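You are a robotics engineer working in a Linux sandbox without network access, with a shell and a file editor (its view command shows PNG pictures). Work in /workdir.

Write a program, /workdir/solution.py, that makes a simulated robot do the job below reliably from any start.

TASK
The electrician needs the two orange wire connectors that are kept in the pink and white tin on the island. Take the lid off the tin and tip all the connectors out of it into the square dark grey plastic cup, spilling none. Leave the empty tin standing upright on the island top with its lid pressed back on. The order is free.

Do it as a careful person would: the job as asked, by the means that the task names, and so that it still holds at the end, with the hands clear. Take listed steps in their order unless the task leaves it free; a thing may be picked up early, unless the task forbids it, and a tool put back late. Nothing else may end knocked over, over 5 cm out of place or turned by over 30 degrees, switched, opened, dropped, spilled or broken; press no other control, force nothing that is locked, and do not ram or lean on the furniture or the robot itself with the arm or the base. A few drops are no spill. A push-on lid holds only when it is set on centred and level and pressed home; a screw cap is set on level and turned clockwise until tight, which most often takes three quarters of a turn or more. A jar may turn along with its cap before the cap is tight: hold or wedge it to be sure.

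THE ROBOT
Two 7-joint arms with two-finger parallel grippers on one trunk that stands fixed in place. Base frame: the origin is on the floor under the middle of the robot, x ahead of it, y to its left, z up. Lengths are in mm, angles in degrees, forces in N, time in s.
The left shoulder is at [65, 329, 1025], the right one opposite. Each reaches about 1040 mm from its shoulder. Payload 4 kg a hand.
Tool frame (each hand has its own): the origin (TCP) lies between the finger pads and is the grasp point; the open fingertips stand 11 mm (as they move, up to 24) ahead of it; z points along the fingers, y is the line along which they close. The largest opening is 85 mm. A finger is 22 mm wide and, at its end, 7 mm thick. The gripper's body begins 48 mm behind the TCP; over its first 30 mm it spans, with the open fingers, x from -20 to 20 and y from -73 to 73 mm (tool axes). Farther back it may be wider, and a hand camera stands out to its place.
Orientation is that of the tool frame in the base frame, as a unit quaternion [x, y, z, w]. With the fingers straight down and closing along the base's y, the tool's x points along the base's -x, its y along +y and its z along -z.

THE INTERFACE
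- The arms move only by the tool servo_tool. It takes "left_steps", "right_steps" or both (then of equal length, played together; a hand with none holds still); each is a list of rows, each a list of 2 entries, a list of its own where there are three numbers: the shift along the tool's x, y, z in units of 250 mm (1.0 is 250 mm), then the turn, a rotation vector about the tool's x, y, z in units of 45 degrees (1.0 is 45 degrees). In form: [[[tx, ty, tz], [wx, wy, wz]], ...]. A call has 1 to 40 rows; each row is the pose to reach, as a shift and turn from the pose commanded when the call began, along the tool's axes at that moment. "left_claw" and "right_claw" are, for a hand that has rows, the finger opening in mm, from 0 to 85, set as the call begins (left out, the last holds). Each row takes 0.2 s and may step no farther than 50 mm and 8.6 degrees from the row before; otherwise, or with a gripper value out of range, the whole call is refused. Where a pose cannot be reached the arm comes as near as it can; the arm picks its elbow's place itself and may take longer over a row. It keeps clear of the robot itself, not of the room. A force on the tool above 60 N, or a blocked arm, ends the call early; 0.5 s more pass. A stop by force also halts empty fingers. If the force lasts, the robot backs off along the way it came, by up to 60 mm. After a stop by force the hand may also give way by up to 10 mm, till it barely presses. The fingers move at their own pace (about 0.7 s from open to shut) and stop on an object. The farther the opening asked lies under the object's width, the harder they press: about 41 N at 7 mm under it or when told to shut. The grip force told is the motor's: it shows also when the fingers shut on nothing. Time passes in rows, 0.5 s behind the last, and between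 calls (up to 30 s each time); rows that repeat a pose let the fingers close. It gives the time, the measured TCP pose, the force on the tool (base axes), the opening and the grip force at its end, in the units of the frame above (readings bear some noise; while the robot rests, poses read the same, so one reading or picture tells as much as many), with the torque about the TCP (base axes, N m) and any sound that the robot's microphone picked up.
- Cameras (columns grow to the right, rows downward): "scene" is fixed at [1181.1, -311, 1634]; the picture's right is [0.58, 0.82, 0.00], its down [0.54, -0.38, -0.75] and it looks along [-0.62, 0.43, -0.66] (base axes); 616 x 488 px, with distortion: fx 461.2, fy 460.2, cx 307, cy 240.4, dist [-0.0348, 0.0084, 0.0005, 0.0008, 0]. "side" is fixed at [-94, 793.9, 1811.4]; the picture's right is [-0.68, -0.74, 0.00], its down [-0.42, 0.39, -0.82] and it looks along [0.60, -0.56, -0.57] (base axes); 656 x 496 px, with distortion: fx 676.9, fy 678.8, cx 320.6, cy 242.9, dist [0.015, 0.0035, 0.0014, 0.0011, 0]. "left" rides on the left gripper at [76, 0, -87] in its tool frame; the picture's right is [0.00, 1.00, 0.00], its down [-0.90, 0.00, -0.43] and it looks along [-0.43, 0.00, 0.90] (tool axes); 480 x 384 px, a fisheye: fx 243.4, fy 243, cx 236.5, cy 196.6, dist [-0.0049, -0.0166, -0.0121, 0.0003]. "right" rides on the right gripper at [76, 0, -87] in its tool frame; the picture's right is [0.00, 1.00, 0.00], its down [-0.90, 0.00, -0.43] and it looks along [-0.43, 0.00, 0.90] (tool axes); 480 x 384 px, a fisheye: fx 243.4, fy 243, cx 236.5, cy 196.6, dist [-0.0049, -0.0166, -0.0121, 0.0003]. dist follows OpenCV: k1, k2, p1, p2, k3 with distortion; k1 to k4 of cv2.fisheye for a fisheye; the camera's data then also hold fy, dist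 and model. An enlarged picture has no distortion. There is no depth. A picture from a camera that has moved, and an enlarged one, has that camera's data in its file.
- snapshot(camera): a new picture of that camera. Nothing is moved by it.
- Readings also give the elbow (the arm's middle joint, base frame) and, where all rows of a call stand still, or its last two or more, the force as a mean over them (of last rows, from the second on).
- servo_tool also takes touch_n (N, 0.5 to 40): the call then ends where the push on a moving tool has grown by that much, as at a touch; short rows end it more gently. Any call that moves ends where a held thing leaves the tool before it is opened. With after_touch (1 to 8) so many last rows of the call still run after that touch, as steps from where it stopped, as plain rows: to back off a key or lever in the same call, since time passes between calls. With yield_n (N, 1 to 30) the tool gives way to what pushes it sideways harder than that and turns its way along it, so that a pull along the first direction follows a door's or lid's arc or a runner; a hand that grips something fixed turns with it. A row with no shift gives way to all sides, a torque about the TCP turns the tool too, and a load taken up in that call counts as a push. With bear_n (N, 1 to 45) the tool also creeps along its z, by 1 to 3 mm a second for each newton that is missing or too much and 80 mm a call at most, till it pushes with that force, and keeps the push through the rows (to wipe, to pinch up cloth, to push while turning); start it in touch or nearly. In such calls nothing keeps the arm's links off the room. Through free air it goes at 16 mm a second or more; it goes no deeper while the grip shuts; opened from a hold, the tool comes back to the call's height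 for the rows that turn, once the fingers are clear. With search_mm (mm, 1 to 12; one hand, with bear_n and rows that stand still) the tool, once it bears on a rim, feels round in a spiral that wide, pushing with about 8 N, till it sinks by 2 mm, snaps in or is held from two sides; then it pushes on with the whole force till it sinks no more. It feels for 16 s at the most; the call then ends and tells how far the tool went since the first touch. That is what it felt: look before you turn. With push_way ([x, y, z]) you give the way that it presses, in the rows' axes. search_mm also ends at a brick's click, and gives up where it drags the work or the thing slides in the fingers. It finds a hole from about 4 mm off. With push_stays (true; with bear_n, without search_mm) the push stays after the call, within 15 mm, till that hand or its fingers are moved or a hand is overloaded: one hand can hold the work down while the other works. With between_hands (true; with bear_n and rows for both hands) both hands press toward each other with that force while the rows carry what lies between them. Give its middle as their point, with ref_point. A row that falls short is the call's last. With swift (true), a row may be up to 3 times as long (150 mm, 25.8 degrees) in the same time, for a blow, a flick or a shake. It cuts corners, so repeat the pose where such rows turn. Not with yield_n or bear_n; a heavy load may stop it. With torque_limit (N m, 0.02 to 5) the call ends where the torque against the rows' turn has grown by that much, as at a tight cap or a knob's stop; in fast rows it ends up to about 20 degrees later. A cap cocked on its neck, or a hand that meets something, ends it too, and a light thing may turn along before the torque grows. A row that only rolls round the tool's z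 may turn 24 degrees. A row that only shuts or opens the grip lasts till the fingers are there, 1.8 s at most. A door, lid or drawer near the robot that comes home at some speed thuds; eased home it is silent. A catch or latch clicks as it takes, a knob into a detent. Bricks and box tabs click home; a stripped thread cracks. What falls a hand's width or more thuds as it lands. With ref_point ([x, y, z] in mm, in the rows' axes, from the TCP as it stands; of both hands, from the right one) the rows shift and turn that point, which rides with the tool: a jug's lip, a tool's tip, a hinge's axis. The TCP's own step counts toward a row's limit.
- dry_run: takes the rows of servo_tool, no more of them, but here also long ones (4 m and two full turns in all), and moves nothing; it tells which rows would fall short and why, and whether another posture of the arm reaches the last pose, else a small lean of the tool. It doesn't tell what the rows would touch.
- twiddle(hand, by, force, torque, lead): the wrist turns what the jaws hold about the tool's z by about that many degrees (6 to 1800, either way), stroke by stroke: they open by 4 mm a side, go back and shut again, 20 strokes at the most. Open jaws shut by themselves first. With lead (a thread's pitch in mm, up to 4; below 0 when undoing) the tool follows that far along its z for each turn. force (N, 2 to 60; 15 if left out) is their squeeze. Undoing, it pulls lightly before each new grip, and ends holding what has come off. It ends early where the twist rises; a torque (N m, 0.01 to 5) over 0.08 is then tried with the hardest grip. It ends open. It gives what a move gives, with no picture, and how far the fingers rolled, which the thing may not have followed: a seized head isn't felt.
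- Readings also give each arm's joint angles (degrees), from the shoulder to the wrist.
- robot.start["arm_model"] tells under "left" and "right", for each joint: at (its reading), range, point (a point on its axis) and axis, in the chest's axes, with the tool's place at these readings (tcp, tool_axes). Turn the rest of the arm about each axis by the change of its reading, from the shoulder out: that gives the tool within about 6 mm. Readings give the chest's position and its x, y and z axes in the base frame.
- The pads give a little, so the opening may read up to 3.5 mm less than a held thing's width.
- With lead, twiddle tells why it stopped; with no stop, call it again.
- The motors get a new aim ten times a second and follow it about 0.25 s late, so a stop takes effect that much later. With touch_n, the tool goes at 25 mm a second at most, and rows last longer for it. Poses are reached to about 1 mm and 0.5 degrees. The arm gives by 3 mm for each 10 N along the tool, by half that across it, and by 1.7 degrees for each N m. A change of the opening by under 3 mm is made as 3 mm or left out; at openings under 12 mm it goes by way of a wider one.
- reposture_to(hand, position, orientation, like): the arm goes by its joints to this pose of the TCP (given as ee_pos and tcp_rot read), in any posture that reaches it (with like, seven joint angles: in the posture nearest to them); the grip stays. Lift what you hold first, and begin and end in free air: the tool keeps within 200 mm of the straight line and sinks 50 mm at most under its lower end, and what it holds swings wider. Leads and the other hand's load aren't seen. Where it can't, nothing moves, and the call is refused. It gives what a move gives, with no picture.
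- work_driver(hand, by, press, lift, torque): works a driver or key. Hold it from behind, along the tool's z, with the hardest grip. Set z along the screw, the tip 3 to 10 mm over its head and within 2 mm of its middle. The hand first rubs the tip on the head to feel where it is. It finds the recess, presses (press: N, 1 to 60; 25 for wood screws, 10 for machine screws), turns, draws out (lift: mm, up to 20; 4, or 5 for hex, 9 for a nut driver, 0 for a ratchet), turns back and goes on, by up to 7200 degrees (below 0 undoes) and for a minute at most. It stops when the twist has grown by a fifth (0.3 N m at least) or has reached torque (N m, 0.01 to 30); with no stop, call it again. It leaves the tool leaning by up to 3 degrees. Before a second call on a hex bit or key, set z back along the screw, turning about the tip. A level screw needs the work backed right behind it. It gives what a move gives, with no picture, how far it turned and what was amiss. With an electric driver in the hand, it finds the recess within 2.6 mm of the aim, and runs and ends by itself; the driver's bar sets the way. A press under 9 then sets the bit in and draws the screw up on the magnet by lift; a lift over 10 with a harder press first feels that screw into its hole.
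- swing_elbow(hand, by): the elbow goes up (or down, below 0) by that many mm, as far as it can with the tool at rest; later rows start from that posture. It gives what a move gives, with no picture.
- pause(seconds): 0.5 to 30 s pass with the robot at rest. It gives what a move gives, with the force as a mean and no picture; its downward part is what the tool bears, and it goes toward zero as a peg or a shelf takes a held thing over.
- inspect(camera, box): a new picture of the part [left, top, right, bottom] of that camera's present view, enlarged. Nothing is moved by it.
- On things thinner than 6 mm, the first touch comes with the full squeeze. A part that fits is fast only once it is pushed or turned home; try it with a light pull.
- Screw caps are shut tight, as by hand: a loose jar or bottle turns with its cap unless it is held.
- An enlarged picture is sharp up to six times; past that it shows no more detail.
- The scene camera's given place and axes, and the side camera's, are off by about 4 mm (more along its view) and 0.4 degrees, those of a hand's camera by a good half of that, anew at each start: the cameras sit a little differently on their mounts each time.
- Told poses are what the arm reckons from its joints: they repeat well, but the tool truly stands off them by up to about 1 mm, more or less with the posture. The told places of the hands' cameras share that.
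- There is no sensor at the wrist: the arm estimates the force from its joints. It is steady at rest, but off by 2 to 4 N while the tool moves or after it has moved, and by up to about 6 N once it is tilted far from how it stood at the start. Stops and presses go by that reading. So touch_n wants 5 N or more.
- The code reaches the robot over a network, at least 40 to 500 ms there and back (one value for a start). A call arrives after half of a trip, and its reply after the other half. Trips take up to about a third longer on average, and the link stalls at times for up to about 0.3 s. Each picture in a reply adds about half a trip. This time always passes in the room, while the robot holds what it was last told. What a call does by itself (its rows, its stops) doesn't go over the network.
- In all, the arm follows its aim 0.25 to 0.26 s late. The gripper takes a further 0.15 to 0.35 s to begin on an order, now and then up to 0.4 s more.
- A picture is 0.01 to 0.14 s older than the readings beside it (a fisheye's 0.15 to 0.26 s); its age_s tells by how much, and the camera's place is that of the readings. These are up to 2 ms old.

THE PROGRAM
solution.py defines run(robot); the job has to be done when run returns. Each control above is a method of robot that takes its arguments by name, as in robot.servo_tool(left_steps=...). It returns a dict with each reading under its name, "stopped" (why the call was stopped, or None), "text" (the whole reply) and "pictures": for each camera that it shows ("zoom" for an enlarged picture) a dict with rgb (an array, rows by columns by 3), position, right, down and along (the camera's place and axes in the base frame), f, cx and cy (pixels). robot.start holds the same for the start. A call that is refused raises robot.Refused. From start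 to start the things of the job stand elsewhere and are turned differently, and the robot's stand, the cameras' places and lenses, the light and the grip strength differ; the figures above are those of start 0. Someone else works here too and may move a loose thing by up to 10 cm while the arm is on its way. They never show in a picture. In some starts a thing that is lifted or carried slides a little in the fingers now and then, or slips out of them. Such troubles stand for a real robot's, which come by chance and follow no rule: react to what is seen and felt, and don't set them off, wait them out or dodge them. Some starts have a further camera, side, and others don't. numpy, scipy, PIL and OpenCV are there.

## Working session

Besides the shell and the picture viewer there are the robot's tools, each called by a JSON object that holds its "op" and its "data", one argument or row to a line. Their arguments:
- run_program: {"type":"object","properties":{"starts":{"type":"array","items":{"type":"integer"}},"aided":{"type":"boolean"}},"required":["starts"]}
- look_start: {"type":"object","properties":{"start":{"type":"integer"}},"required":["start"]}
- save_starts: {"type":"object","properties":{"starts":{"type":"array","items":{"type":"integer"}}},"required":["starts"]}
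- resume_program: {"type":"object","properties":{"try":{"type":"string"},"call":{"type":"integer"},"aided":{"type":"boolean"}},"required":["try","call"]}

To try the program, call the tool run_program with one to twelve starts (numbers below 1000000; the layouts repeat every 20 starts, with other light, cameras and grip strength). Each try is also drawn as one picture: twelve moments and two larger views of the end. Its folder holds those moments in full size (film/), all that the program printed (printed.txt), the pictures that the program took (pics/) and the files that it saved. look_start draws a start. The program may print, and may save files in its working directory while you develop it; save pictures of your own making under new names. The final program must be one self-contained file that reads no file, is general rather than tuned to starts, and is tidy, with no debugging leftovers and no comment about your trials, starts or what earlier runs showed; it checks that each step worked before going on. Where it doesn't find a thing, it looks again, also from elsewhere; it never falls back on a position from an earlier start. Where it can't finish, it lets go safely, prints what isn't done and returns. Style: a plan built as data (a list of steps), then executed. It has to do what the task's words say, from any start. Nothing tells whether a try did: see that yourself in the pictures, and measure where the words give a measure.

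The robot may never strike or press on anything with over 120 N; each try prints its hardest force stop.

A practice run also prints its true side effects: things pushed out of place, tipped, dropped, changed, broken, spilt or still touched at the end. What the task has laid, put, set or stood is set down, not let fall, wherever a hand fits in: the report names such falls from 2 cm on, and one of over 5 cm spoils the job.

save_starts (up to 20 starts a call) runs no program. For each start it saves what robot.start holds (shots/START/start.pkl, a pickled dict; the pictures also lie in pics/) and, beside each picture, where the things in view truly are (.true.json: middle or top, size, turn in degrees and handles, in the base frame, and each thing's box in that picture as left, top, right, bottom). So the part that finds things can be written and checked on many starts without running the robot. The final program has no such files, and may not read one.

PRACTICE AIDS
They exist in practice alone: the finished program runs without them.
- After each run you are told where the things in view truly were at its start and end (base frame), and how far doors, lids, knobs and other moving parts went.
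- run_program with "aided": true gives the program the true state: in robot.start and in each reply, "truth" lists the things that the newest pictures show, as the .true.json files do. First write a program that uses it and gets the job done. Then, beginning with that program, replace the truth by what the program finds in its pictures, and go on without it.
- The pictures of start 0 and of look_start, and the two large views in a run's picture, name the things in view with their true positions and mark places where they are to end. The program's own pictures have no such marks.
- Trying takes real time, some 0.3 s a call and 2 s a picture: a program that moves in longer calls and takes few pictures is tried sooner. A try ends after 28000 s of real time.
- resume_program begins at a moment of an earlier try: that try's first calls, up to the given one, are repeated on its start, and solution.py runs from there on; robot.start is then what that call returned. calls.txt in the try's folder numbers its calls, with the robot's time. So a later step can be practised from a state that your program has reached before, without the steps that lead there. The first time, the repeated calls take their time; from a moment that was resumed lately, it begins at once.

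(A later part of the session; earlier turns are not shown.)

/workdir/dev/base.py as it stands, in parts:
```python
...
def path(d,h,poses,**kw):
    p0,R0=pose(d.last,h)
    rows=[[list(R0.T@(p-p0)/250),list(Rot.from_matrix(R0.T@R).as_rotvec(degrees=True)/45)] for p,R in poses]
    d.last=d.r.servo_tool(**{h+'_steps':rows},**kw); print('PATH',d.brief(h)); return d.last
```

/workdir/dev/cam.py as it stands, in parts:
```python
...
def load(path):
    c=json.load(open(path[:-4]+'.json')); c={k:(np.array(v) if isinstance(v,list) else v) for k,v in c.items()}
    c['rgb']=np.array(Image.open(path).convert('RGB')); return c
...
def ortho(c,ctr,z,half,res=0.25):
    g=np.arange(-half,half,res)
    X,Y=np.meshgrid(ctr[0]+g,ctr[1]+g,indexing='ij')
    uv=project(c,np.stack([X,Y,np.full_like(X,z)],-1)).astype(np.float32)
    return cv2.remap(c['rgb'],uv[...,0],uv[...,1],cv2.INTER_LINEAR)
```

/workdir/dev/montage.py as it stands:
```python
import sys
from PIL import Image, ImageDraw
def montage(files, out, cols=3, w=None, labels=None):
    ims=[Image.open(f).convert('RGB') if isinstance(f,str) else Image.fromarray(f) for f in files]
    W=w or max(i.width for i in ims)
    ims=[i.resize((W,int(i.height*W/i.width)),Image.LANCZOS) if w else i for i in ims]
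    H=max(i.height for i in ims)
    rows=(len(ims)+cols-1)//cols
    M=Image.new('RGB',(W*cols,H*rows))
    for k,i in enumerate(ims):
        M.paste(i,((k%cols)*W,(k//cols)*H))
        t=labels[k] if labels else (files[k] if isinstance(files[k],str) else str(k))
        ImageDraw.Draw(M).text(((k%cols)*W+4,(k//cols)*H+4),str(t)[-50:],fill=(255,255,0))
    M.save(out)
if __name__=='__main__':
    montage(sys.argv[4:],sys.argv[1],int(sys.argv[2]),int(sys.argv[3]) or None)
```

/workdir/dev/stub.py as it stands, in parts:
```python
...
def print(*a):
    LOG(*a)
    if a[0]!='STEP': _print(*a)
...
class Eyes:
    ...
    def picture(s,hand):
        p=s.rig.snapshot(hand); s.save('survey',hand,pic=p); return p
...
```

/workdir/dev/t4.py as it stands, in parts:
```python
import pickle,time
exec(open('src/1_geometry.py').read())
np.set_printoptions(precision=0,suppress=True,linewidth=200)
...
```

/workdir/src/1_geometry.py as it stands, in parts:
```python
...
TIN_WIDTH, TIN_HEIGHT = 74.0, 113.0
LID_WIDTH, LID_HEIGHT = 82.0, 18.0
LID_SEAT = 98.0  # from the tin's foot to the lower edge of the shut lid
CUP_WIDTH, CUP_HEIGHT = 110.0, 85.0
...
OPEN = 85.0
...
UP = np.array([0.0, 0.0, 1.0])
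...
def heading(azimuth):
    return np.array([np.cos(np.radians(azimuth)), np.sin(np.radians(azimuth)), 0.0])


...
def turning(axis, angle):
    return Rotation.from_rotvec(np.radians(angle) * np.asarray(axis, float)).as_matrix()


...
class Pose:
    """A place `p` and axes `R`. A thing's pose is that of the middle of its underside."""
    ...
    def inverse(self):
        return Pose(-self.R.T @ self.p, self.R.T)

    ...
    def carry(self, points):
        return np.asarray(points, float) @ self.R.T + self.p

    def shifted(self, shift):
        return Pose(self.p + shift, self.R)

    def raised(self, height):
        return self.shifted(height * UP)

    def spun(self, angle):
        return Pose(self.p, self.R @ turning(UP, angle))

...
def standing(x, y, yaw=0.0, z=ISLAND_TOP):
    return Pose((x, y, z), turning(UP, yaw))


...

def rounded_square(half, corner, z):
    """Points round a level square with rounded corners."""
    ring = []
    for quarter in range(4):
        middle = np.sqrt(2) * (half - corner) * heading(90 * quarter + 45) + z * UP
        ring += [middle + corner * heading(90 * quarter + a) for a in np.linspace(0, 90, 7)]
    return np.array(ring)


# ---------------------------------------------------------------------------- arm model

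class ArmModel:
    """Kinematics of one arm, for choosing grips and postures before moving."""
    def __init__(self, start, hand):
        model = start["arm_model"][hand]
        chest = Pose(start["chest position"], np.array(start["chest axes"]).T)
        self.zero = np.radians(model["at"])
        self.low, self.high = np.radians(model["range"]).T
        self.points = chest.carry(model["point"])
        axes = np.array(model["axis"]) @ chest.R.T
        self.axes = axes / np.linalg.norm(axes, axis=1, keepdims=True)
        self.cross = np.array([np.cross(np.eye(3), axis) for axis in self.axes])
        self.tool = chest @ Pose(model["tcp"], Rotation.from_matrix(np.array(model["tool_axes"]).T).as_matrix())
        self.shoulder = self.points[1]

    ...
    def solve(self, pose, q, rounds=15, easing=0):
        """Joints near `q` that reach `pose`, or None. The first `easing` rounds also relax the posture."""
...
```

```bash
cd /workdir; for s in 43 25; do echo == $s; awk '/STEP empty_tin/{f=1} /STEP take_lid/{f=0} f' runs/009_start$s/log.txt | sed -e 's/cup\[[^ ]*//; s/M=[^ ]*//; s/q=[^ ]*//; s/: the force on the tool.*|//; s/lid\[.*//' | cut -c1-190; done; echo; for s in 20 43 25 36 38 33; do echo == $s; grep -E "bear_n|snap|pop" runs/009_start$s/log.txt | sed -e 's/M=[^ ]*//; s/q=[^ ]*//; s/|.*lid/ lid/' | cut -c1-150; done
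cat > dev/t6.py <<'E'
import pickle,glob,numpy as np
from scipy.spatial.transform import Rotation as Ro
A=[];B=[]
for f in glob.glob('runs/009*/servo.pkl'):
    F=open(f,'rb'); C={}
    while 1:
        try: r=pickle.load(F)
        except EOFError: break
        if r is None: C={}; continue
        h,bp,bR,Dp,DR,np_,nR,st,ks=r
        cp,cR=C.get(h,(bp,bR)); known=h in C
        cp,cR=cp+cR@Dp,cR@DR
        aim=bp+bR@Dp
        if st: C[h]=(np_,nR); continue
        if 'bear_n' in ks: C.pop(h,None); continue
        C[h]=(cp,cR)
        if known and np.linalg.norm(Dp)>1:
            A.append(np.r_[np_-cp,Ro.from_matrix(nR@cR.T).as_rotvec(degrees=True)]); B.append(np.r_[np_-aim,Ro.from_matrix(nR@(bR@DR).T).as_rotvec(degrees=True),np.linalg.norm(Dp)])
A=np.array(A);B=np.array(B); np.set_printoptions(precision=2,suppress=True)
print(len(A)); print('tracked',np.percentile(abs(A),[50,90],axis=0)); print('measured-rel',np.percentile(abs(B),[50,90],axis=0)); print('short moves',np.percentile(abs(B[B[:,6]<35]),[50,90],axis=0))
E
python dev/t6.py
```

```text
== 43
STEP empty_tin
  113.9 ser l  p=[620.5,281.0,1075.3] F=[-6.5,-0.5,-7.2]  w=73.6    | tin[631,281,1076]y90t0  tor[643,281,1036]y90t0 tor[619,281,1036]y90t0 
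  120.2 ser l  p=[901.4,203.5,1083.4] F=[-4.4,0.1,-4.5]  w=73.6    | tin[909,208,1078]y155t60  tor[910,192,1028]y31t67 tor[900,190,1033]y56t81
  128.2 ser l  p=[907.2,283.9,1075.9] F=[-8.3,-1.5,-9.0]  w=73.6    | tin[916,286,1071]y-95t140  tor[902,281,900]y151t98 tor[886,269,900]y56t98 
  129.8 ser l  p=[907.5,283.8,1075.7] F=[-8.4,-1.6,-8.9]  w=73.6    | tin[916,286,1071]y-95t140  tor[902,281,900]y151t98 tor[886,269,900]y56t98 
  134.5 ser l  p=[901.5,203.3,1083.2] F=[-2.3,-0.6,-5.7]  w=73.6    | tin[909,208,1078]y156t60  tor[902,281,900]y151t98 tor[886,269,900]y56t98
STEP stand_tin
  140.7 ser l  p=[620.1,281.7,1075.6] F=[-5.2,-1.2,-6.9]  w=73.6    | tin[634,282,1062]y90t1  tor[902,281,900]y151t98 tor[886,269,900]y56t98 
Could not tip the connectors into the cup: the open tin has slipped
  147.9 ser l {'touch_n': 6.0} p=[620.4,282.4,960.3] F=[-6.1,-0.6,-5.1]  w=73.6  32 (left hand) tin[634,283,947]y90t0  tor[902,281,900]y151t98 tor[886,269,900]y56t98 
  149.9 ser l {'left_claw': 85.0} p=[620.4,282.5,960.2] F=[-6.5,-0.3,-4.1]  w=85.2    | tin[634,283,946]y90t0  tor[902,281,900]y151t98 tor[886,269,900]y56t98 
  153.1 ser l  p=[620.7,282.5,1060.7] F=[-7.0,-0.4,-4.2]  w=85.2    | tin[634,283,946]y90t0  tor[902,281,900]y151t98 tor[886,269,900]y56t98 
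  155.0 ser l  p=[591.0,292.4,1211.4] F=[-7.3,-0.7,-6.7]  w=85.2    | tin[634,283,946]y90t0  tor[902,281,900]y151t98 tor[886,269,900]y56t98 
STEP take_stock
  158.7 ser l  p=[907.7,296.1,1070.9] F=[-3.6,-0.1,-2.3]  w=85.2    | tin[634,283,946]y90t0  tor[902,281,900]y151t98 tor[886,269,900]y56t98 
  163.0 ser l  p=[573.8,286.3,1112.5] F=[-1.1,-0.8,-0.9]  w=85.2    | tin[634,283,946]y90t0  tor[902,281,900]y151t98 tor[886,269,900]y56t98 
  165.3 ser l  p=[464.2,383.3,1017.2] F=[0.2,-1.0,-0.8]  w=85.2    | tin[634,283,946]y90t0  tor[902,281,900]y151t98 tor[886,269,900]y56t98 
== 25
STEP empty_tin
  99.2 ser l  p=[617.3,302.0,1075.9] F=[-1.5,-0.6,-4.9]  w=73.6    | tin[631,302,1068]y90t1  tor[643,302,1028]y90t1 tor[619,303,1028]y90t1 
  104.8 ser l  p=[816.1,265.2,1084.4] F=[-1.8,-1.3,-3.2]  w=73.6    | tin[825,261,1072]y-2t60  tor[832,274,1021]y102t70 tor[825,281,1027]y7t79 
  112.5 ser l  p=[782.2,192.1,1077.1] F=[-1.3,0.4,-4.9]  w=73.6   thud,thud | tin[799,188,1073]y-103t139  tor[757,184,900]y155t98 tor[788,214,900]y-41t98 
  114.1 ser l  p=[782.3,192.2,1077.3] F=[-2.0,0.3,-5.4]  w=73.6    | tin[799,188,1073]y-103t138  tor[757,184,900]y155t98 tor[788,214,900]y-41t98 
  118.2 ser l  p=[816.1,265.2,1084.4] F=[0.9,0.0,-5.1]  w=73.6    | tin[826,260,1070]y-2t59  tor[757,184,900]y155t98 tor[788,214,900]y-41t98 
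STEP stand_tin
  123.8 ser l  p=[616.6,301.2,1076.1] F=[-0.1,0.2,-4.2]  w=73.6    | tin[632,302,1062]y90t1  tor[757,184,900]y155t98 tor[788,214,900]y-41t98 
Could not tip the connectors into the cup: the open tin has slipped
  130.6 ser l {'touch_n': 6.0} p=[617.5,302.5,965.8] F=[-0.3,2.2,-0.2]  w=73.6  31 (left hand) tin[632,303,947]y90t0  tor[757,184,900]y155t98 tor[788,214,900]y-41t98 
  132.6 ser l {'left_claw': 85.0} p=[617.5,302.5,965.8] F=[0.2,2.5,-0.6]  w=85.3    | tin[632,303,946]y90t0  tor[757,184,900]y155t98 tor[788,214,900]y-41t98 
  135.8 ser l  p=[617.7,302.4,1066.0] F=[-0.1,-0.1,-3.6]  w=85.3    | tin[632,303,946]y90t0  tor[757,184,900]y155t98 tor[788,214,900]y-41t98 
  137.5 ser l  p=[585.1,307.0,1218.0] F=[0.5,0.9,-3.8]  w=85.3    | tin[632,303,946]y90t0  tor[757,184,900]y155t98 tor[788,214,900]y-41t98 
STEP take_stock
  141.7 ser l  p=[724.7,190.8,1083.5] F=[1.6,-1.0,1.1]  w=85.3    | tin[632,303,946]y90t0  tor[757,184,900]y155t98 tor[788,214,900]y-41t98 
  144.0 ser l  p=[573.6,304.9,1112.6] F=[1.6,-0.5,-1.4]  w=85.3    | tin[632,303,946]y90t0  tor[757,184,900]y155t98 tor[788,214,900]y-41t98 
  145.9 ser l  p=[464.3,400.5,1016.0] F=[2.3,0.6,-0.8]  w=85.3    | tin[632,303,946]y90t0  tor[757,184,900]y155t98 tor[788,214,900]y-41t98 

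== 20
  52.8 ser l  p=[581.6,210.4,1024.8] F=[1.5,-2.0,-1.2]  w=81.6   pop  lid[582,210,1023]y90t0
  174.7 ser l {'bear_n': 15} p=[582.1,211.1,1029.8] F=[-1.9,-2.1,14.2]  w=0.0   snap  lid[582,211,997]y90t0
  176.3 ser l {'bear_n': 30} p=[582.1,211.1,1029.6] F=[-4.3,-1.5,29.5]  w=0.0     lid[582,211,997]y90t0
== 43
  65.4 ser l  p=[630.2,281.6,1024.4] F=[-0.5,-0.7,-0.7]  w=81.6   pop  lid[630,282,1022]y90t0
  201.0 ser l {'bear_n': 15} p=[633.5,283.4,1029.5] F=[-2.2,-1.5,14.9]  w=0.0   snap  lid[634,283,997]y90t0
  202.7 ser l {'bear_n': 30} p=[633.5,283.4,1029.3] F=[-5.7,-0.3,30.1]  w=0.0     lid[635,283,997]y90t0
== 25
  55.3 ser l  p=[630.5,302.4,1024.9] F=[1.9,-0.3,-2.1]  w=81.6   pop  lid[630,302,1023]y90t0
  176.2 ser l {'bear_n': 15} p=[632.0,303.3,1030.7] F=[-1.9,1.4,13.6]  w=0.0   snap  lid[633,303,997]y90t0
  177.8 ser l {'bear_n': 30} p=[632.0,303.3,1030.5] F=[-4.6,1.5,30.0]  w=0.0     lid[633,303,997]y90t0
== 36
  53.8 ser l  p=[631.1,226.9,1024.2] F=[0.8,0.6,-1.2]  w=81.6   pop  lid[631,227,1022]y89t0
  169.6 ser l {'touch_n': 6.0} p=[632.6,226.7,1030.5] F=[-0.4,-0.4,0.5]  w=0.0  8 (left hand): the force on the tool changed by as much as was asked; 
  171.2 ser l {'bear_n': 15} p=[632.3,226.8,1030.2] F=[-1.0,-0.6,14.8]  w=0.0     lid[632,227,998]y90t0
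  172.7 ser l {'bear_n': 30} p=[632.4,226.8,1030.0] F=[-3.8,-0.6,30.1]  w=0.0     lid[632,227,998]y90t0
== 38
  57.9 ser l  p=[579.6,159.8,1024.7] F=[-0.4,-1.2,-1.8]  w=81.5   pop  lid[580,160,1023]y90t0
  192.0 ser l {'bear_n': 15} p=[588.6,160.6,1029.5] F=[-2.3,-0.3,14.1]  w=0.0   snap  lid[588,161,997]y90t0
  193.6 ser l {'bear_n': 30} p=[588.7,160.6,1029.2] F=[-4.9,-0.1,30.2]  w=0.0     lid[589,161,997]y90t0
== 33
  60.9 ser l  p=[682.5,210.6,1024.2] F=[0.9,0.7,-1.0]  w=81.5   pop  lid[682,211,1022]y90t0
  179.5 ser l {'bear_n': 15} p=[683.0,211.6,1029.7] F=[-1.5,-2.1,14.6]  w=0.0   snap  lid[683,211,997]y90t0
  181.1 ser l {'bear_n': 30} p=[682.9,211.6,1029.6] F=[-3.8,-1.4,29.5]  w=0.0     lid[683,211,997]y90t0
301
tracked [[0.38 0.31 0.41 0.13 0.16 0.13]
 [1.19 0.82 1.61 0.31 0.52 0.3 ]]
measured-rel [[  0.4    0.33   0.4    0.11   0.11   0.1  100.  ]
 [  0.81   0.91   1.2    0.27   0.33   0.32 243.91]]
short moves [[ 0.33  0.3   0.25  0.1   0.11  0.08 23.02]
 [ 0.7   0.77  1.27  0.3   0.39  0.29 29.38]]
```

```bash
cd /workdir && grep -E "^ +169.6" runs/009_start36/log.txt | cut -c150-330; cat > dev/recs.py <<'E'
import pickle,glob,os
def recs(pattern='runs/0*',kind=None,shape=None):
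    for f in sorted(glob.glob(f'/workdir/{pattern}/rec*.pkl')):
        if kind and kind not in os.path.basename(f): continue
        r=pickle.load(open(f,'rb'))
        if shape and r.get('shape') not in shape: continue
        r['run']=f.split('/')[-2]; r['n']=int(os.path.basename(f)[3:].split('_')[0]); r['name']=f"{r['run'][1:3]}s{r['run'][9:]}:{r['n']}"
        yield r
E
cat > dev/t7.py <<'E'
import sys; sys.path.insert(0,'dev')
from recs import *; from montage import montage; from cam import *
ims=[];lab=[]
for run in sorted(glob.glob('runs/00[89]*')):
    R=list(recs(run,'locate'))
    pick=[[r for r in R if r['shape']==s][i] for s,i in (('shut tin',0),('shut tin',4),('lid',-1),('open tin',0),('open tin',2),('open tin',-1 if '009' in run else 4),('shut tin',5),('cup',0))]
    for r in pick:
        t=r['truth'][{'cup':'parts cup','lid':'lid'}.get(r['shape'],'tea tin')]; z={'cup':975,'lid':908,'shut tin':1006,'open tin':1003}[r['shape']]
        ims.append(ortho(r['pic'],t['centre'],z,80 if r['shape']=='cup' else 60,0.8 if r['shape']=='cup' else .6)[::-1,::-1]); lab.append(r['name'])
montage(ims,'dev/m1.png',8,200,lab)
E
python dev/t7.py
```

```text
on the tool changed by as much as was asked; the c snap | tin[632,227,946]y90t0 cup[781,249,932]y-75t0 tor[809,253,900]y-4t98 tor[754,225,900]y160t98 lid[632,227,998]y90t0
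```

View /workdir/dev/m1.png

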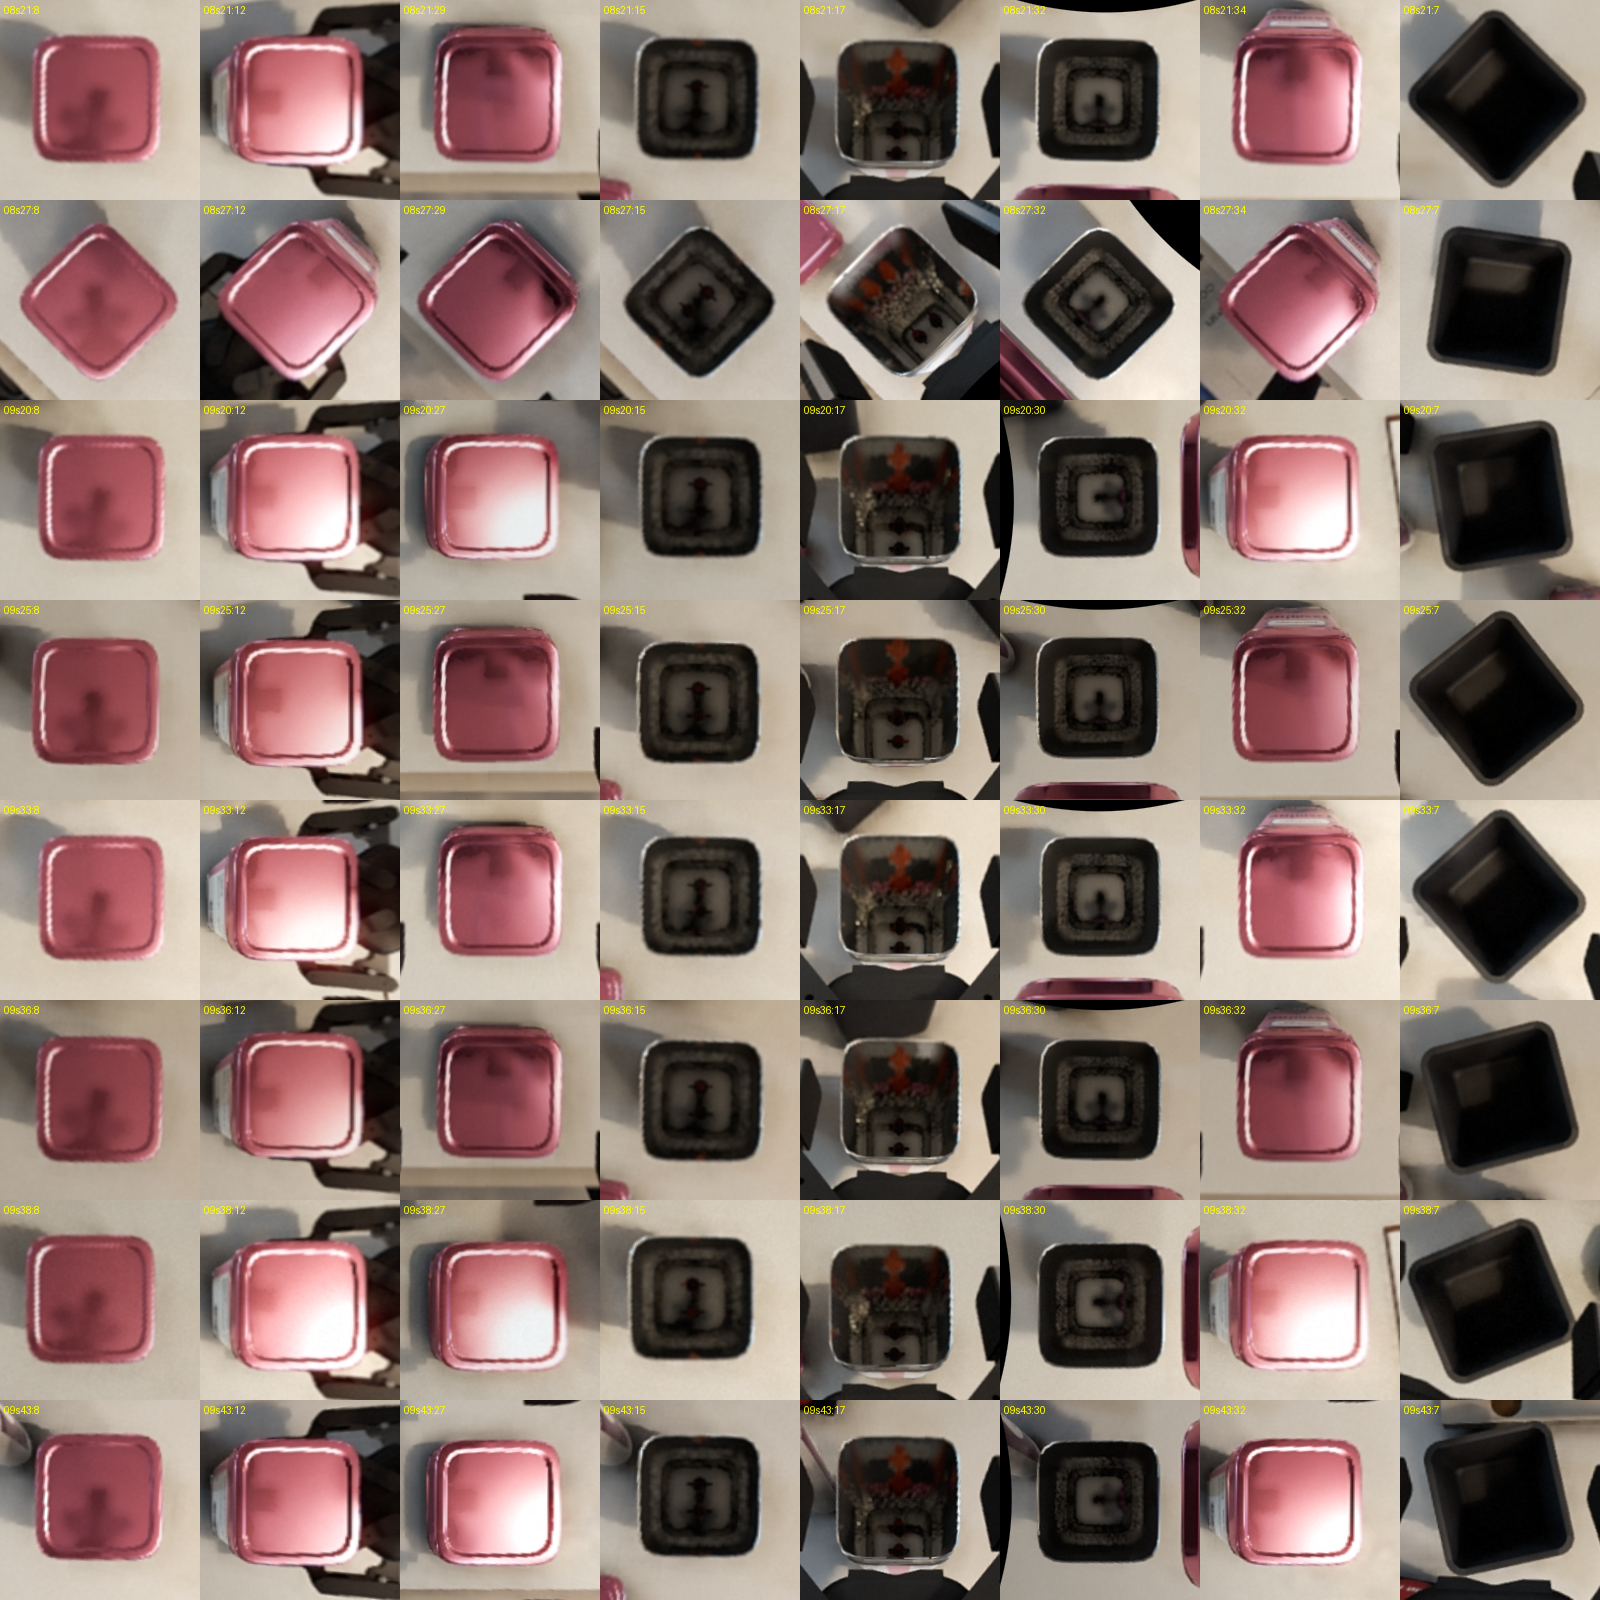

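```bash
cd /workdir && python - <<'E'
s=open('src/1_geometry.py').read()
a=s.index('def rounded_square('); b=s.index('# ---------------------------------------------------------------------------- arm model')
s=s[:a]+'''def rounded_square(half, corner, z):
    """Points round a level square with rounded corners, and the outward direction at each."""
    flat, ring = half - corner, []
    for side in (0, 90, 180, 270):
        out, along = heading(side), heading(side + 90)
        ring += [(half * out + s * along, out) for s in np.linspace(-flat, flat, 11)]
        ring += [(flat * (out + along) + corner * heading(side + a), heading(side + a)) for a in (18, 36, 54, 72)]
    points, outward = np.moveaxis(np.array(ring), 1, 0)
    return points + z * UP, outward


'''+s[b:]
s=s.replace('''    def raised(self, height):''','''    def nudged(self, change):
        """Shifted along and turned about its own axes by the six numbers of `change`."""
        return self @ Pose(change[:3], Rotation.from_rotvec(change[3:], degrees=True).as_matrix())

    def raised(self, height):''')
open('src/1_geometry.py','w').write(s)
E
cat > src/2_outlines.py <<'E'
# ---------------------------------------------------------------------------- outlines in pictures

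def project(camera, points):
    """The pixels of points; NaN for those that the lens does not take in."""
    axes = np.array([camera["right"], camera["down"], camera["along"]])
    x, y, z = np.moveaxis((np.asarray(points, float) - camera["position"]) @ axes.T, -1, 0)
    spread = np.maximum(np.hypot(x, y), 1e-6)
    angle = np.arctan2(spread, z)
    angle = np.where(angle < 1.02, angle, np.nan)
    k = camera.get("dist", np.zeros(5))
    if camera.get("model") == "fisheye":
        radius = angle * np.polyval([k[3], k[2], k[1], k[0], 1], angle ** 2)
    else:
        radius = np.tan(angle) * np.polyval([k[4], k[1], k[0], 1], np.tan(angle) ** 2)
    return np.stack([camera["cx"] + camera["f"] * radius * x / spread,
                     camera["cy"] + camera.get("fy", camera["f"]) * radius * y / spread], axis=-1)


def sample(image, camera, points):
    """The values of `image`, made from the picture of `camera`, at points; NaN out of view."""
    pixels = np.nan_to_num(project(camera, points), nan=-9).astype(np.float32)
    values = cv2.remap(image, pixels.reshape(-1, pixels.shape[-2], 2), None, cv2.INTER_LINEAR,
                       borderMode=cv2.BORDER_CONSTANT, borderValue=(np.nan,) * 3)
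    return values.reshape(pixels.shape[:-1] + image.shape[2:])


def pinkness(rgb):
    return (rgb.astype(np.float32) @ np.array([1, -2, 1], np.float32)) / 60


def darkness(rgb):
    return -np.log(rgb.astype(np.float32).mean(axis=2) + 25) / 0.6


class Shape:
    """A square thing. `rings` (half width, corner radius, height) can make up its outline.

    `cue` turns a picture into values that fall by about 1 across the outline, going outward.
    """

    def __init__(self, name, width, height, cue, rings):
        self.name, self.width, self.height, self.cue = name, width, height, cue
        self.rings = np.array([rounded_square(*ring)[0] for ring in rings])
        self.outward = rounded_square(*rings[0])[1]

    def outline(self, pose, camera):
        """The points, in the thing's frame, that `camera` sees on its outline."""
        rays = self.rings - pose.inverse.carry(camera["position"])
        slope = np.sum(rays * self.outward, axis=2) / np.abs(rays[..., 2])
        return self.rings[slope.argmax(axis=0), np.arange(len(self.outward))]


LID_RINGS = [(36.0, 13.0, 17.5), (38.0, 15.0, 14.5), (38.5, 15.5, 1.0)]
LID = Shape("lid", LID_WIDTH, LID_HEIGHT, pinkness, LID_RINGS)
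SHUT_TIN = Shape("shut tin", LID_WIDTH, LID_SEAT + LID_HEIGHT, pinkness,
                 [(half, corner, LID_SEAT + z) for half, corner, z in LID_RINGS])
OPEN_TIN = Shape("open tin", TIN_WIDTH, TIN_HEIGHT, darkness, [(36.0, 14.0, TIN_HEIGHT)])
CUP = Shape("cup", CUP_WIDTH, CUP_HEIGHT, darkness, [(55.0, 12.0, CUP_HEIGHT - 1), (42.0, 10.0, 2.0)])

Sighting = namedtuple("Sighting", "pose quality")
STANDING = np.array([50.0, 50.0, 3.0, 0.1, 0.1, 50.0])  # how far a fit may stray, along and about each axis
GRIPPED = np.array([50.0, 2.0, 50.0, 0.4, 3.0, 0.5])


def grid(*axes):
    return np.stack(np.meshgrid(*axes, indexing="ij"), axis=-1).astype(float)


def steps(reach, step):
    return np.arange(-(reach // step), reach // step + 1) * step


def falling_edges(profiles, offsets):
    """Where along `offsets` each profile falls most steeply, and by how much it falls there."""
    falls = -ndimage.gaussian_filter1d(np.nan_to_num(np.diff(profiles, axis=-1)), 1.5, axis=-1)
    near = np.abs(np.arange(falls.shape[-1]) - falls.argmax(axis=-1)[..., None]) <= 4
    falls = np.maximum(falls, 0) * near
    middles = (offsets[1:] + offsets[:-1]) / 2
    return falls ** 2 @ middles / (np.sum(falls ** 2, axis=-1) + 1e-9), falls.sum(axis=-1)


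def fit_outline(picture, image, shape, start, leeway):
    """Move `shape` from `start` till its outline lies on the edges of the cue `image`.

    The quality of the sighting is the share of the outline that finds its edge.
    """
    change = np.zeros(6)
    pixel = np.linalg.norm(start.carry(shape.height * UP) - picture["position"]) / picture["f"]
    for window in (5.0, 4.0, 2.5, 1.5, 1.5):
        pose = start.nudged(change)
        points, outward = shape.outline(pose, picture), shape.outward
        offsets = steps(window + 2 * pixel, pixel / 2)
        found, strength = falling_edges(
            sample(image, picture, pose.carry(points[:, None] + offsets[:, None] * outward[:, None])), offsets)
        # Each edge point gives a plane through the camera, in which the outline's point should lie.
        eye = pose.inverse.carry(picture["position"])
        normals = np.cross(np.cross(UP, outward), points + found[:, None] * outward - eye)
        normals /= np.sum(normals * outward, axis=1, keepdims=True)
        jacobian = np.c_[normals, np.radians(np.cross(points, normals))]
        weights, step = np.clip(strength / 0.4, 0, 1) ** 2, np.zeros(6)
        for scale in np.geomspace(window, 0.2 * window + 0.3 * pixel, 4):
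            trust = weights / (1 + ((found - jacobian @ step) / scale) ** 2) ** 2
            step = np.linalg.solve(jacobian.T * trust @ jacobian + np.diag(leeway ** -2),
                                   jacobian.T * trust @ found - change * leeway ** -2)
        change = change + step
    on_edge = (np.abs(found - jacobian @ step) < 0.6 + 0.7 * pixel) & (strength > 0.2)
    return Sighting(start.nudged(change), float(on_edge.mean()))


def seek(picture, shape, poses, shifts, leeway):
    """The best sighting of `shape` among `poses`, each moved by each of the grid of `shifts`."""
    image = shape.cue(picture["rgb"])
    band = 0.75 * np.linalg.norm(shifts[1, 0] - shifts[0, 0])
    scores = []
    for pose in poses:
        points = shape.outline(pose, picture)[::2]
        inside, outside = (sample(image, picture, shifts[:, :, None] + pose.carry(points + by * shape.outward[::2]))
                           for by in (-band, band))
        scores.append(np.nan_to_num(np.clip(inside - outside, -0.3, 0.7)).mean(axis=2))
    scores = np.array(scores)
    peaks = np.argwhere(scores == ndimage.maximum_filter(scores, 5))
    peaks = peaks[np.argsort(-scores[tuple(peaks.T)])[:4]]
    return max((fit_outline(picture, image, shape, poses[k].shifted(shifts[i, j]), leeway) for k, i, j in peaks),
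               key=lambda sighting: sighting.quality)


def seek_standing(picture, shape, guess, reach):
    step = 3.0 if reach < 60 else 5.0
    shifts = grid(steps(reach, step), steps(reach, step), [0])[:, :, 0]
    return seek(picture, shape, [guess.spun(angle) for angle in np.arange(-45, 45, 7.5)], shifts, STANDING)


def seek_gripped(picture, shape, guess):
    """A gripped thing can only slide and swing between the pads, which face its y axis."""
    shifts = grid(steps(18, 2.0), [0], steps(32, 2.0))[:, 0] @ guess.R.T
    middle = Pose(shape.height / 2 * UP)
    poses = [guess @ middle.nudged(np.array([0, 0, 0, 0, swing, 0])) @ middle.inverse for swing in steps(12, 4.0)]
    return seek(picture, shape, poses, shifts, GRIPPED)


def pad_offset(pictures, tool):
    """How far off the middle, along the tool's y, the camera sees the open pads.

    The brightest of several pictures shows them against a light ground. `tool` goes with the last.
    """
    image = darkness(np.max([picture["rgb"] for picture in pictures], axis=0))
    offsets = steps(7, 0.25)
    sides = [grid([-11], side * (OPEN / 2 - offsets), np.arange(-12, 5))[0].swapaxes(0, 1) for side in (1, -1)]
    inward, strength = falling_edges(sample(image, pictures[-1], tool.carry(sides)).mean(axis=1), offsets)
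    return float(inward[1] - inward[0]) / 2 if strength.min() > 0.4 else 0.0


E
cat > dev/vis.py <<'E'
import sys,time; sys.path.insert(0,'/workdir/dev')
from recs import *
from montage import montage
import os
for _n in ('1_geometry.py','2_outlines.py','2_scene.py'):
    if os.path.exists('/workdir/src/'+_n): exec(compile(open('/workdir/src/'+_n).read(),_n,'exec'))
np.set_printoptions(precision=1,suppress=True,linewidth=200)
SH={s.name:s for s in(LID,SHUT_TIN,OPEN_TIN,CUP)}
NM={'cup':'parts cup','shut tin':'tea tin','open tin':'tea tin','lid':'lid'}
def tpose(r):
    t=r['truth'][NM[r['shape']]]
    if r['shape']=='shut tin': t=dict(r['truth']['lid'],foot_top_z=[890])
    return standing(*t['centre'][:2],t['yaw'],890)
def calib(run):
    S=list(recs('runs/'+run,'survey')); return pad_offset([r['pic'] for r in S],Pose(*S[-1]['tool']))
def fixed(pic,off): return dict(pic,position=pic['position']-off*pic['right'])
def draw(pic,shape,pose,scale=2,crop=True):
    im=cv2.resize(pic['rgb'],None,fx=scale,fy=scale,interpolation=cv2.INTER_CUBIC)
    px=(project(pic,pose.carry(shape.outline(pose,pic)))+.5)*scale-.5
    px=px[np.isfinite(px).all(1)]
    for u,v in px: cv2.circle(im,(int(u*8),int(v*8)),9,(0,255,0),-1,cv2.LINE_AA,3)
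    if crop and len(px):
        c=(px.min(0)+px.max(0))/2; h=int(np.ptp(px,axis=0).max()*.62)
        im=cv2.getRectSubPix(im,(2*h,2*h),tuple(map(float,c)))
    return im
E
cat > dev/t8.py <<'E'
from vis import *
rng=np.random.default_rng(0)
from collections import defaultdict
res=defaultdict(list); t0=time.time(); n=0
for run in sorted({r.split('/')[-2] for r in glob.glob('runs/00[89]*/rec01*')}):
    off=calib(run); row=[]
    for r in recs('runs/'+run,'locate'):
        if r['n']>34: continue
        sh=SH[r['shape']]; T=tpose(r); pic=fixed(r['pic'],off); tool=Pose(*r['tool'])
        s=seek_standing(pic,sh,T.shifted(np.r_[rng.uniform(-20,20,2),0]).spun(rng.uniform(-30,30)),40); n+=1
        e=tool.R.T@(s.pose.p-T.p); dy=(s.pose.yaw-T.yaw+45)%90-45
        h=pic['position'][2]-890-sh.height
        res[(r['shape'],int(h/30)*30)].append((run[-2:],*e,dy,s.quality))
    print(run,'%.2f'%off)
print((time.time()-t0)/n)
for k,v in sorted(res.items()):
    a=np.array([x[1:] for x in v]); print(k,len(v),'mean',a.mean(0)[:4],'sd',a.std(0)[:4],'max y',abs(a[:,1]).max().round(1),'q %.2f..%.2f'%(a[:,4].min(),a[:,4].mean()))
E
cd dev && cd .. && PYTHONPATH=dev python dev/t8.py
```

```text
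Traceback (most recent call last):
  File "/workdir/dev/t8.py", line 1, in <module>
    from vis import *
  File "/workdir/dev/vis.py", line 6, in <module>
    if os.path.exists('/workdir/src/'+_n): exec(compile(open('/workdir/src/'+_n).read(),_n,'exec'))
                                           ~~~~^^^^^^^^^^^^^^^^^^^^^^^^^^^^^^^^^^^^^^^^^^^^^^^^^^^^
  File "1_geometry.py", line 10, in <module>
    def tpose(r):
    ^^^^^^^^^^
ModuleNotFoundError: No module named 'cv2'
```

```bash
cd /workdir && python dev/t8.py
```

```text
008_start21 -0.31
008_start27 0.26
009_start20 1.22
009_start25 -0.80
009_start33 -0.64
009_start36 1.05
009_start38 -3.65
009_start43 -1.06
0.0519941764719346
('cup', 180) 18 mean [-1.2 -0.6  6.5 -0.7] sd [3.4 1.6 3.1 2.3] max y 3.6 q 0.42..0.69
('cup', 210) 6 mean [-3.3 -0.4  5.8  0.1] sd [2.2 2.  3.  0.4] max y 3.9 q 0.60..0.66
('lid', 120) 8 mean [ 1.2  0.2 -1.6  0.1] sd [1.3 0.8 2.5 0.4] max y 1.4 q 0.70..0.90
('lid', 180) 2 mean [ 1.2 -1.  -2.   0. ] sd [0.5 1.4 0.2 0.1] max y 2.4 q 0.98..0.99
('lid', 210) 8 mean [ 0.3 -0.9 -1.4 -0.2] sd [1.4 1.  2.3 0.3] max y 2.4 q 0.67..0.85
('open tin', 120) 16 mean [-1.  -0.1  2.   0.1] sd [1.7 0.8 2.  0.3] max y 1.7 q 0.88..0.99
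('open tin', 150) 7 mean [-2.7 -0.6  2.8  0.3] sd [1.2 0.7 2.2 0.3] max y 1.9 q 0.95..0.98
('open tin', 180) 12 mean [-0.7 -0.1  4.1 -0.3] sd [1.3 0.8 2.1 0.4] max y 1.3 q 0.92..0.99
('open tin', 210) 5 mean [-0.4 -0.   4.2  0.1] sd [1.5 0.9 0.9 0.1] max y 1.6 q 1.00..1.00
('shut tin', 120) 17 mean [ 1.5  0.3 -1.8  0.3] sd [1.2 1.3 2.9 0.5] max y 2.4 q 0.60..0.81
('shut tin', 150) 29 mean [ 1.1  0.2 -1.9 -0. ] sd [1.2 1.2 3.1 0.7] max y 2.2 q 0.60..0.77
('shut tin', 180) 3 mean [-0.4 -1.2 -1.2 -0.1] sd [0.5 0.4 0.9 0.1] max y 1.7 q 0.97..0.98
('shut tin', 210) 5 mean [ 0.7 -0.3 -1.7  0.3] sd [0.7 1.2 2.  0.6] max y 1.7 q 0.93..0.97
```

```bash
cd /workdir && cat > dev/t9.py <<'E'
from vis import *
ims=[];lab=[]
for run,ns in (('008_start21',(7,8,12,29,34,17,32)),('008_start27',(12,)),):
    for r in recs('runs/'+run,'locate'):
        if r['n'] in ns:
            sh=SH[r['shape']]; pic=r['zoom']; s=seek_standing(pic,sh,tpose(r),12)
            ims.append(draw(pic,sh,s.pose,1)); lab.append(f"{r['name']} q{s.quality:.2f}")
            print(r['name'],pic['rgb'].shape,round(pic['f']),s.pose.p-tpose(r).p,seek_standing(r['pic'],sh,tpose(r),12).pose.p-tpose(r).p)
montage(ims,'dev/m1.png',4,440,lab)
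E
python dev/t9.py
```

```text
08s21:7 (480, 480, 3) 494 [-0.2  1.8 -5.2] [-0.   1.5 -5.6]
08s21:8 (480, 480, 3) 728 [-0.1  0.8  3.8] [0.4 2.  2.8]
08s21:12 (480, 480, 3) 735 [-0.2  1.6  5.2] [-1.   2.3  6. ]
08s21:17 (480, 480, 3) 475 [-1.1  1.  -0.8] [-0.3  1.3 -1.8]
08s21:29 (480, 480, 3) 597 [1.4 0.5 4.3] [2.2 0.7 4.4]
08s21:32 (480, 480, 3) 410 [-0.   1.1 -0.3] [-0.2  0.8 -1.3]
08s21:34 (480, 480, 3) 604 [1.1 0.2 5.4] [ 2.2 -0.1  6.1]
08s27:12 (480, 480, 3) 729 [-1.4  1.2  2.7] [-0.4  0.3  4.8]
```

View /workdir/dev/m1.png

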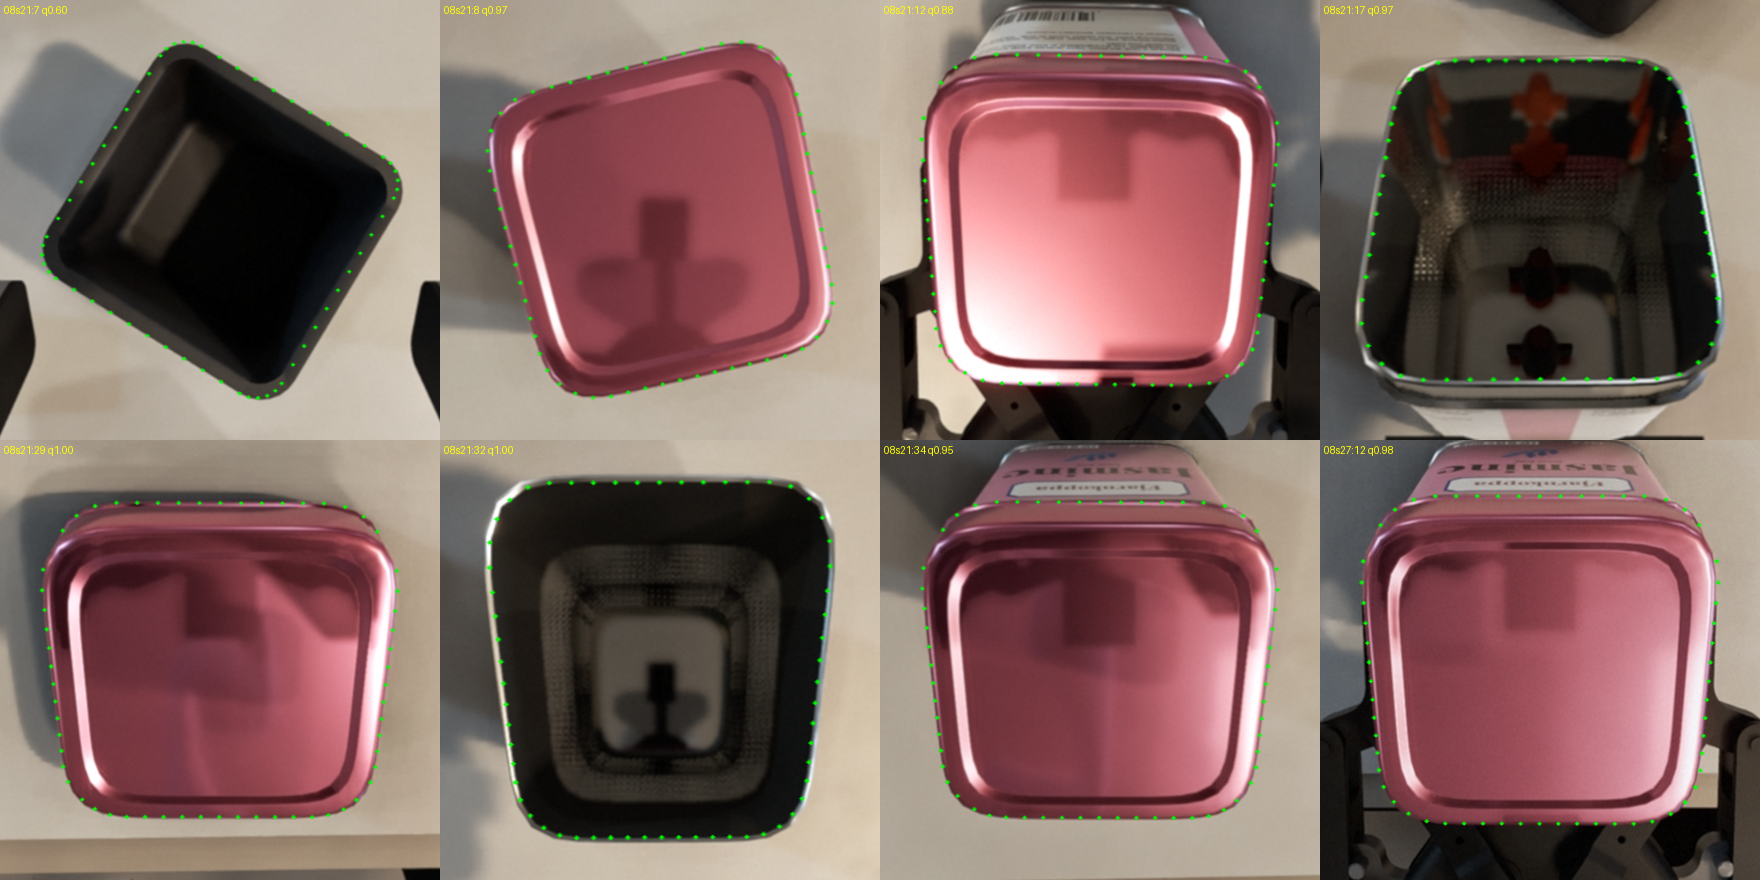

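```bash
cd /workdir && cat > dev/ba.py <<'E'
from vis import *
from scipy.optimize import least_squares
from scipy.sparse import lil_matrix
runs=sorted({r.split('/')[-2] for r in glob.glob('runs/00[89]*/rec01*')})
obs=[]
def edges(pic,sh,pose,w=1.5):
    img=sh.cue(pic['rgb']); pixel=np.linalg.norm(pose.carry(sh.height*UP)-pic['position'])/pic['f']
    pts,out=sh.outline(pose,pic),sh.outward; off=steps(w+2*pixel,pixel/2)
    if sh is CUP: img=-pic['rgb'].astype(np.float32).mean(2)/100; off=steps(6,pixel/2)
    f,s=falling_edges(sample(img,pic,pose.carry(pts[:,None]+off[:,None]*out[:,None])),off)
    return pose.carry(pts+f[:,None]*out)[s>.25]-pic['position']
for k,run in enumerate(runs):
    for r in recs('runs/'+run):
        if r['n']>34 or r['kind'] not in('locate','inhand'): continue
        sh=SH[r['shape']]; tool=Pose(*r['tool'])
        if r['kind']=='locate':
            T=tpose(r); pic=r['pic'] if sh is CUP else r['zoom']
            if not pic: continue
            s=seek_standing(pic,sh,T,12); kind=r['shape']
            if sh is SHUT_TIN: T=Pose(np.r_[T.p[:2],890+r['truth']['lid']['centre'][2]-997],T.R)
            if sh is not CUP: T=Pose(T.p,turning(UP,s.pose.yaw))
        else:
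            G=tool@Pose(*r['grip']); pic=r['pic']; s=seek_gripped(pic,sh,G); kind='h'+r['shape']
            T=Pose(np.array(r['truth'][NM[r['shape']]]['centre'])-G.R[:,2]*sh.height/2,G.R)
            if s.quality<.5: print('low',r['name'],s.quality); continue
        obs.append(dict(run=k,shape=sh,T=T,eye=pic['position'],rays=edges(pic,sh,s.pose),tool=tool,kind=kind,name=r['name']))
print(len(obs))
names='l1h l1c l1z l2h l2c l2z l3h l3c l3z th tc tz cx cy cc cz'.split()
P0=np.array([36,13,17.5,38,15,14.5,38.5,15.5,1,36,14,113,55,52,12,84.])
SP=np.array([1,3,.5,2,3,1.5,2,3,2,3,5,2,5,5,5,1.])
def rings(sh,P):
    if sh is CUP: return [(P[12],P[13],P[14],P[15])]
    if sh is OPEN_TIN: return [(P[9],P[9],P[10],P[11])]
    return [(h,h,c,z+(98 if sh is SHUT_TIN else 0)) for h,c,z in P[:9].reshape(3,3)]
nP,nR=len(P0),len(runs)
SR=np.array([2.2,2.2,2.2,.22,.22,.22]); SO=np.array([.6,.6,.6,.4,.4,1.5])
def one(o,P,c,d):
    T=o['T'].nudged(d); R=o['tool'].R
    eye=T.inverse.carry(o['eye']+R@c[:3]); rays=Rotation.from_rotvec(R@c[3:],degrees=True).apply(o['rays'])@T.R
    S=[]
    for hx,hy,cr,z in rings(o['shape'],P):
        p=eye+rays*((z-eye[2])/rays[:,2:]); q=np.abs(p[:,:2])-[hx-cr,hy-cr]
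        S.append(np.linalg.norm(np.maximum(q,0),axis=1)+np.minimum(q.max(1),0)-cr)
    e=np.min(S,axis=0); return e
def f(x):
    P=x[:nP];C=x[nP:nP+6*nR].reshape(-1,6);D=x[nP+6*nR:].reshape(-1,6)
    e=np.concatenate([one(o,P,C[o['run']],D[i]) for i,o in enumerate(obs)])
    return np.r_[np.sign(e)*np.sqrt(np.log1p((e/.5)**2))*.7,(P-P0)/SP,(C/SR).ravel(),(D/SO).ravel()]
x0=np.r_[P0,np.zeros(6*nR+6*len(obs))]; m=len(f(x0)); J=lil_matrix((m,len(x0))); a=0
for i,o in enumerate(obs):
    n=len(o['rays']); J[a:a+n,:nP]=1; J[a:a+n,nP+6*o['run']:nP+6*o['run']+6]=1; J[a:a+n,nP+6*nR+6*i:nP+6*nR+6*i+6]=1; a+=n
for j in range(len(x0)): J[a+j,j]=1
S=least_squares(f,x0,jac_sparsity=J,x_scale=np.r_[np.full(nP,.5),np.tile(SR/3,nR),np.tile(SO,len(obs))],max_nfev=40,diff_step=None)
x=S.x; P=x[:nP];C=x[nP:nP+6*nR].reshape(-1,6);D=x[nP+6*nR:].reshape(-1,6)
print(S.cost,dict(zip(names,P.round(2).tolist()))); np.set_printoptions(precision=2)
for k,r in enumerate(runs): print(r,C[k],'pad %.2f'%calib(r))
for kind in sorted({o['kind'] for o in obs}):
    I=[i for i,o in enumerate(obs) if o['kind']==kind]; e=np.concatenate([one(obs[i],P,C[obs[i]['run']],D[i]) for i in I])
    print(kind,len(I),'med',np.median(e).round(2),'mad',np.median(abs(e)).round(2),'D',D[I].mean(0),D[I].std(0))
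E
time python dev/ba.py
```

```text
134
709.9585442895599 {'l1h': 36.99, 'l1c': 14.56, 'l1z': 17.48, 'l2h': 37.89, 'l2c': 15.18, 'l2z': 16.35, 'l3h': 39.27, 'l3c': 17.03, 'l3z': 2.31, 'th': 35.55, 'tc': 14.38, 'tz': 112.52, 'cx': 55.09, 'cy': 52.65, 'cc': 15.03, 'cz': 84.84}
008_start21 [-1.49  0.34  2.32 -0.08  0.27 -0.1 ] pad -0.31
008_start27 [ 2.13 -0.71  0.47 -0.14 -0.07  0.07] pad 0.26
009_start20 [-1.26 -1.88  0.23 -0.24 -0.14 -0.02] pad 1.22
009_start25 [-1.06  1.18  1.28 -0.14  0.06 -0.04] pad -0.80
009_start33 [-1.53  0.19 -1.32  0.15 -0.05  0.09] pad -0.64
009_start36 [ 0.83 -1.56 -1.18 -0.23 -0.01  0.  ] pad 1.05
009_start38 [ 0.13  3.1   4.86 -0.29 -0.09 -0.07] pad -3.65
009_start43 [-1.24  1.54  0.69 -0.   -0.08  0.17] pad -1.06
cup 24 med -0.0 mad 0.1 D [ 0.07  0.09  0.01 -0.04  0.04 -0.19] [0.37 0.44 0.78 0.22 0.19 0.25]
hlid 32 med -0.01 mad 0.18 D [ 0.04 -0.05 -0.09  0.01  0.02 -0.11] [0.35 0.37 0.38 0.15 0.11 0.18]
hopen tin 40 med 0.02 mad 0.15 D [-0.08  0.01  0.    0.01 -0.06  0.13] [0.28 0.35 0.52 0.16 0.22 0.27]
lid 4 med -0.01 mad 0.13 D [-0.34  0.27 -0.15 -0.12 -0.03  0.02] [0.17 0.18 0.16 0.03 0.01 0.07]
open tin 16 med 0.01 mad 0.11 D [ 0.01  0.01 -0.02 -0.03  0.05 -0.03] [0.2  0.19 0.3  0.13 0.13 0.08]
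shut tin 18 med 0.03 mad 0.13 D [-0.08 -0.05  0.21  0.05 -0.02 -0.02] [0.24 0.28 0.15 0.25 0.18 0.12]
real	0m10.783s
user	0m10.104s
sys	0m0.324s
```

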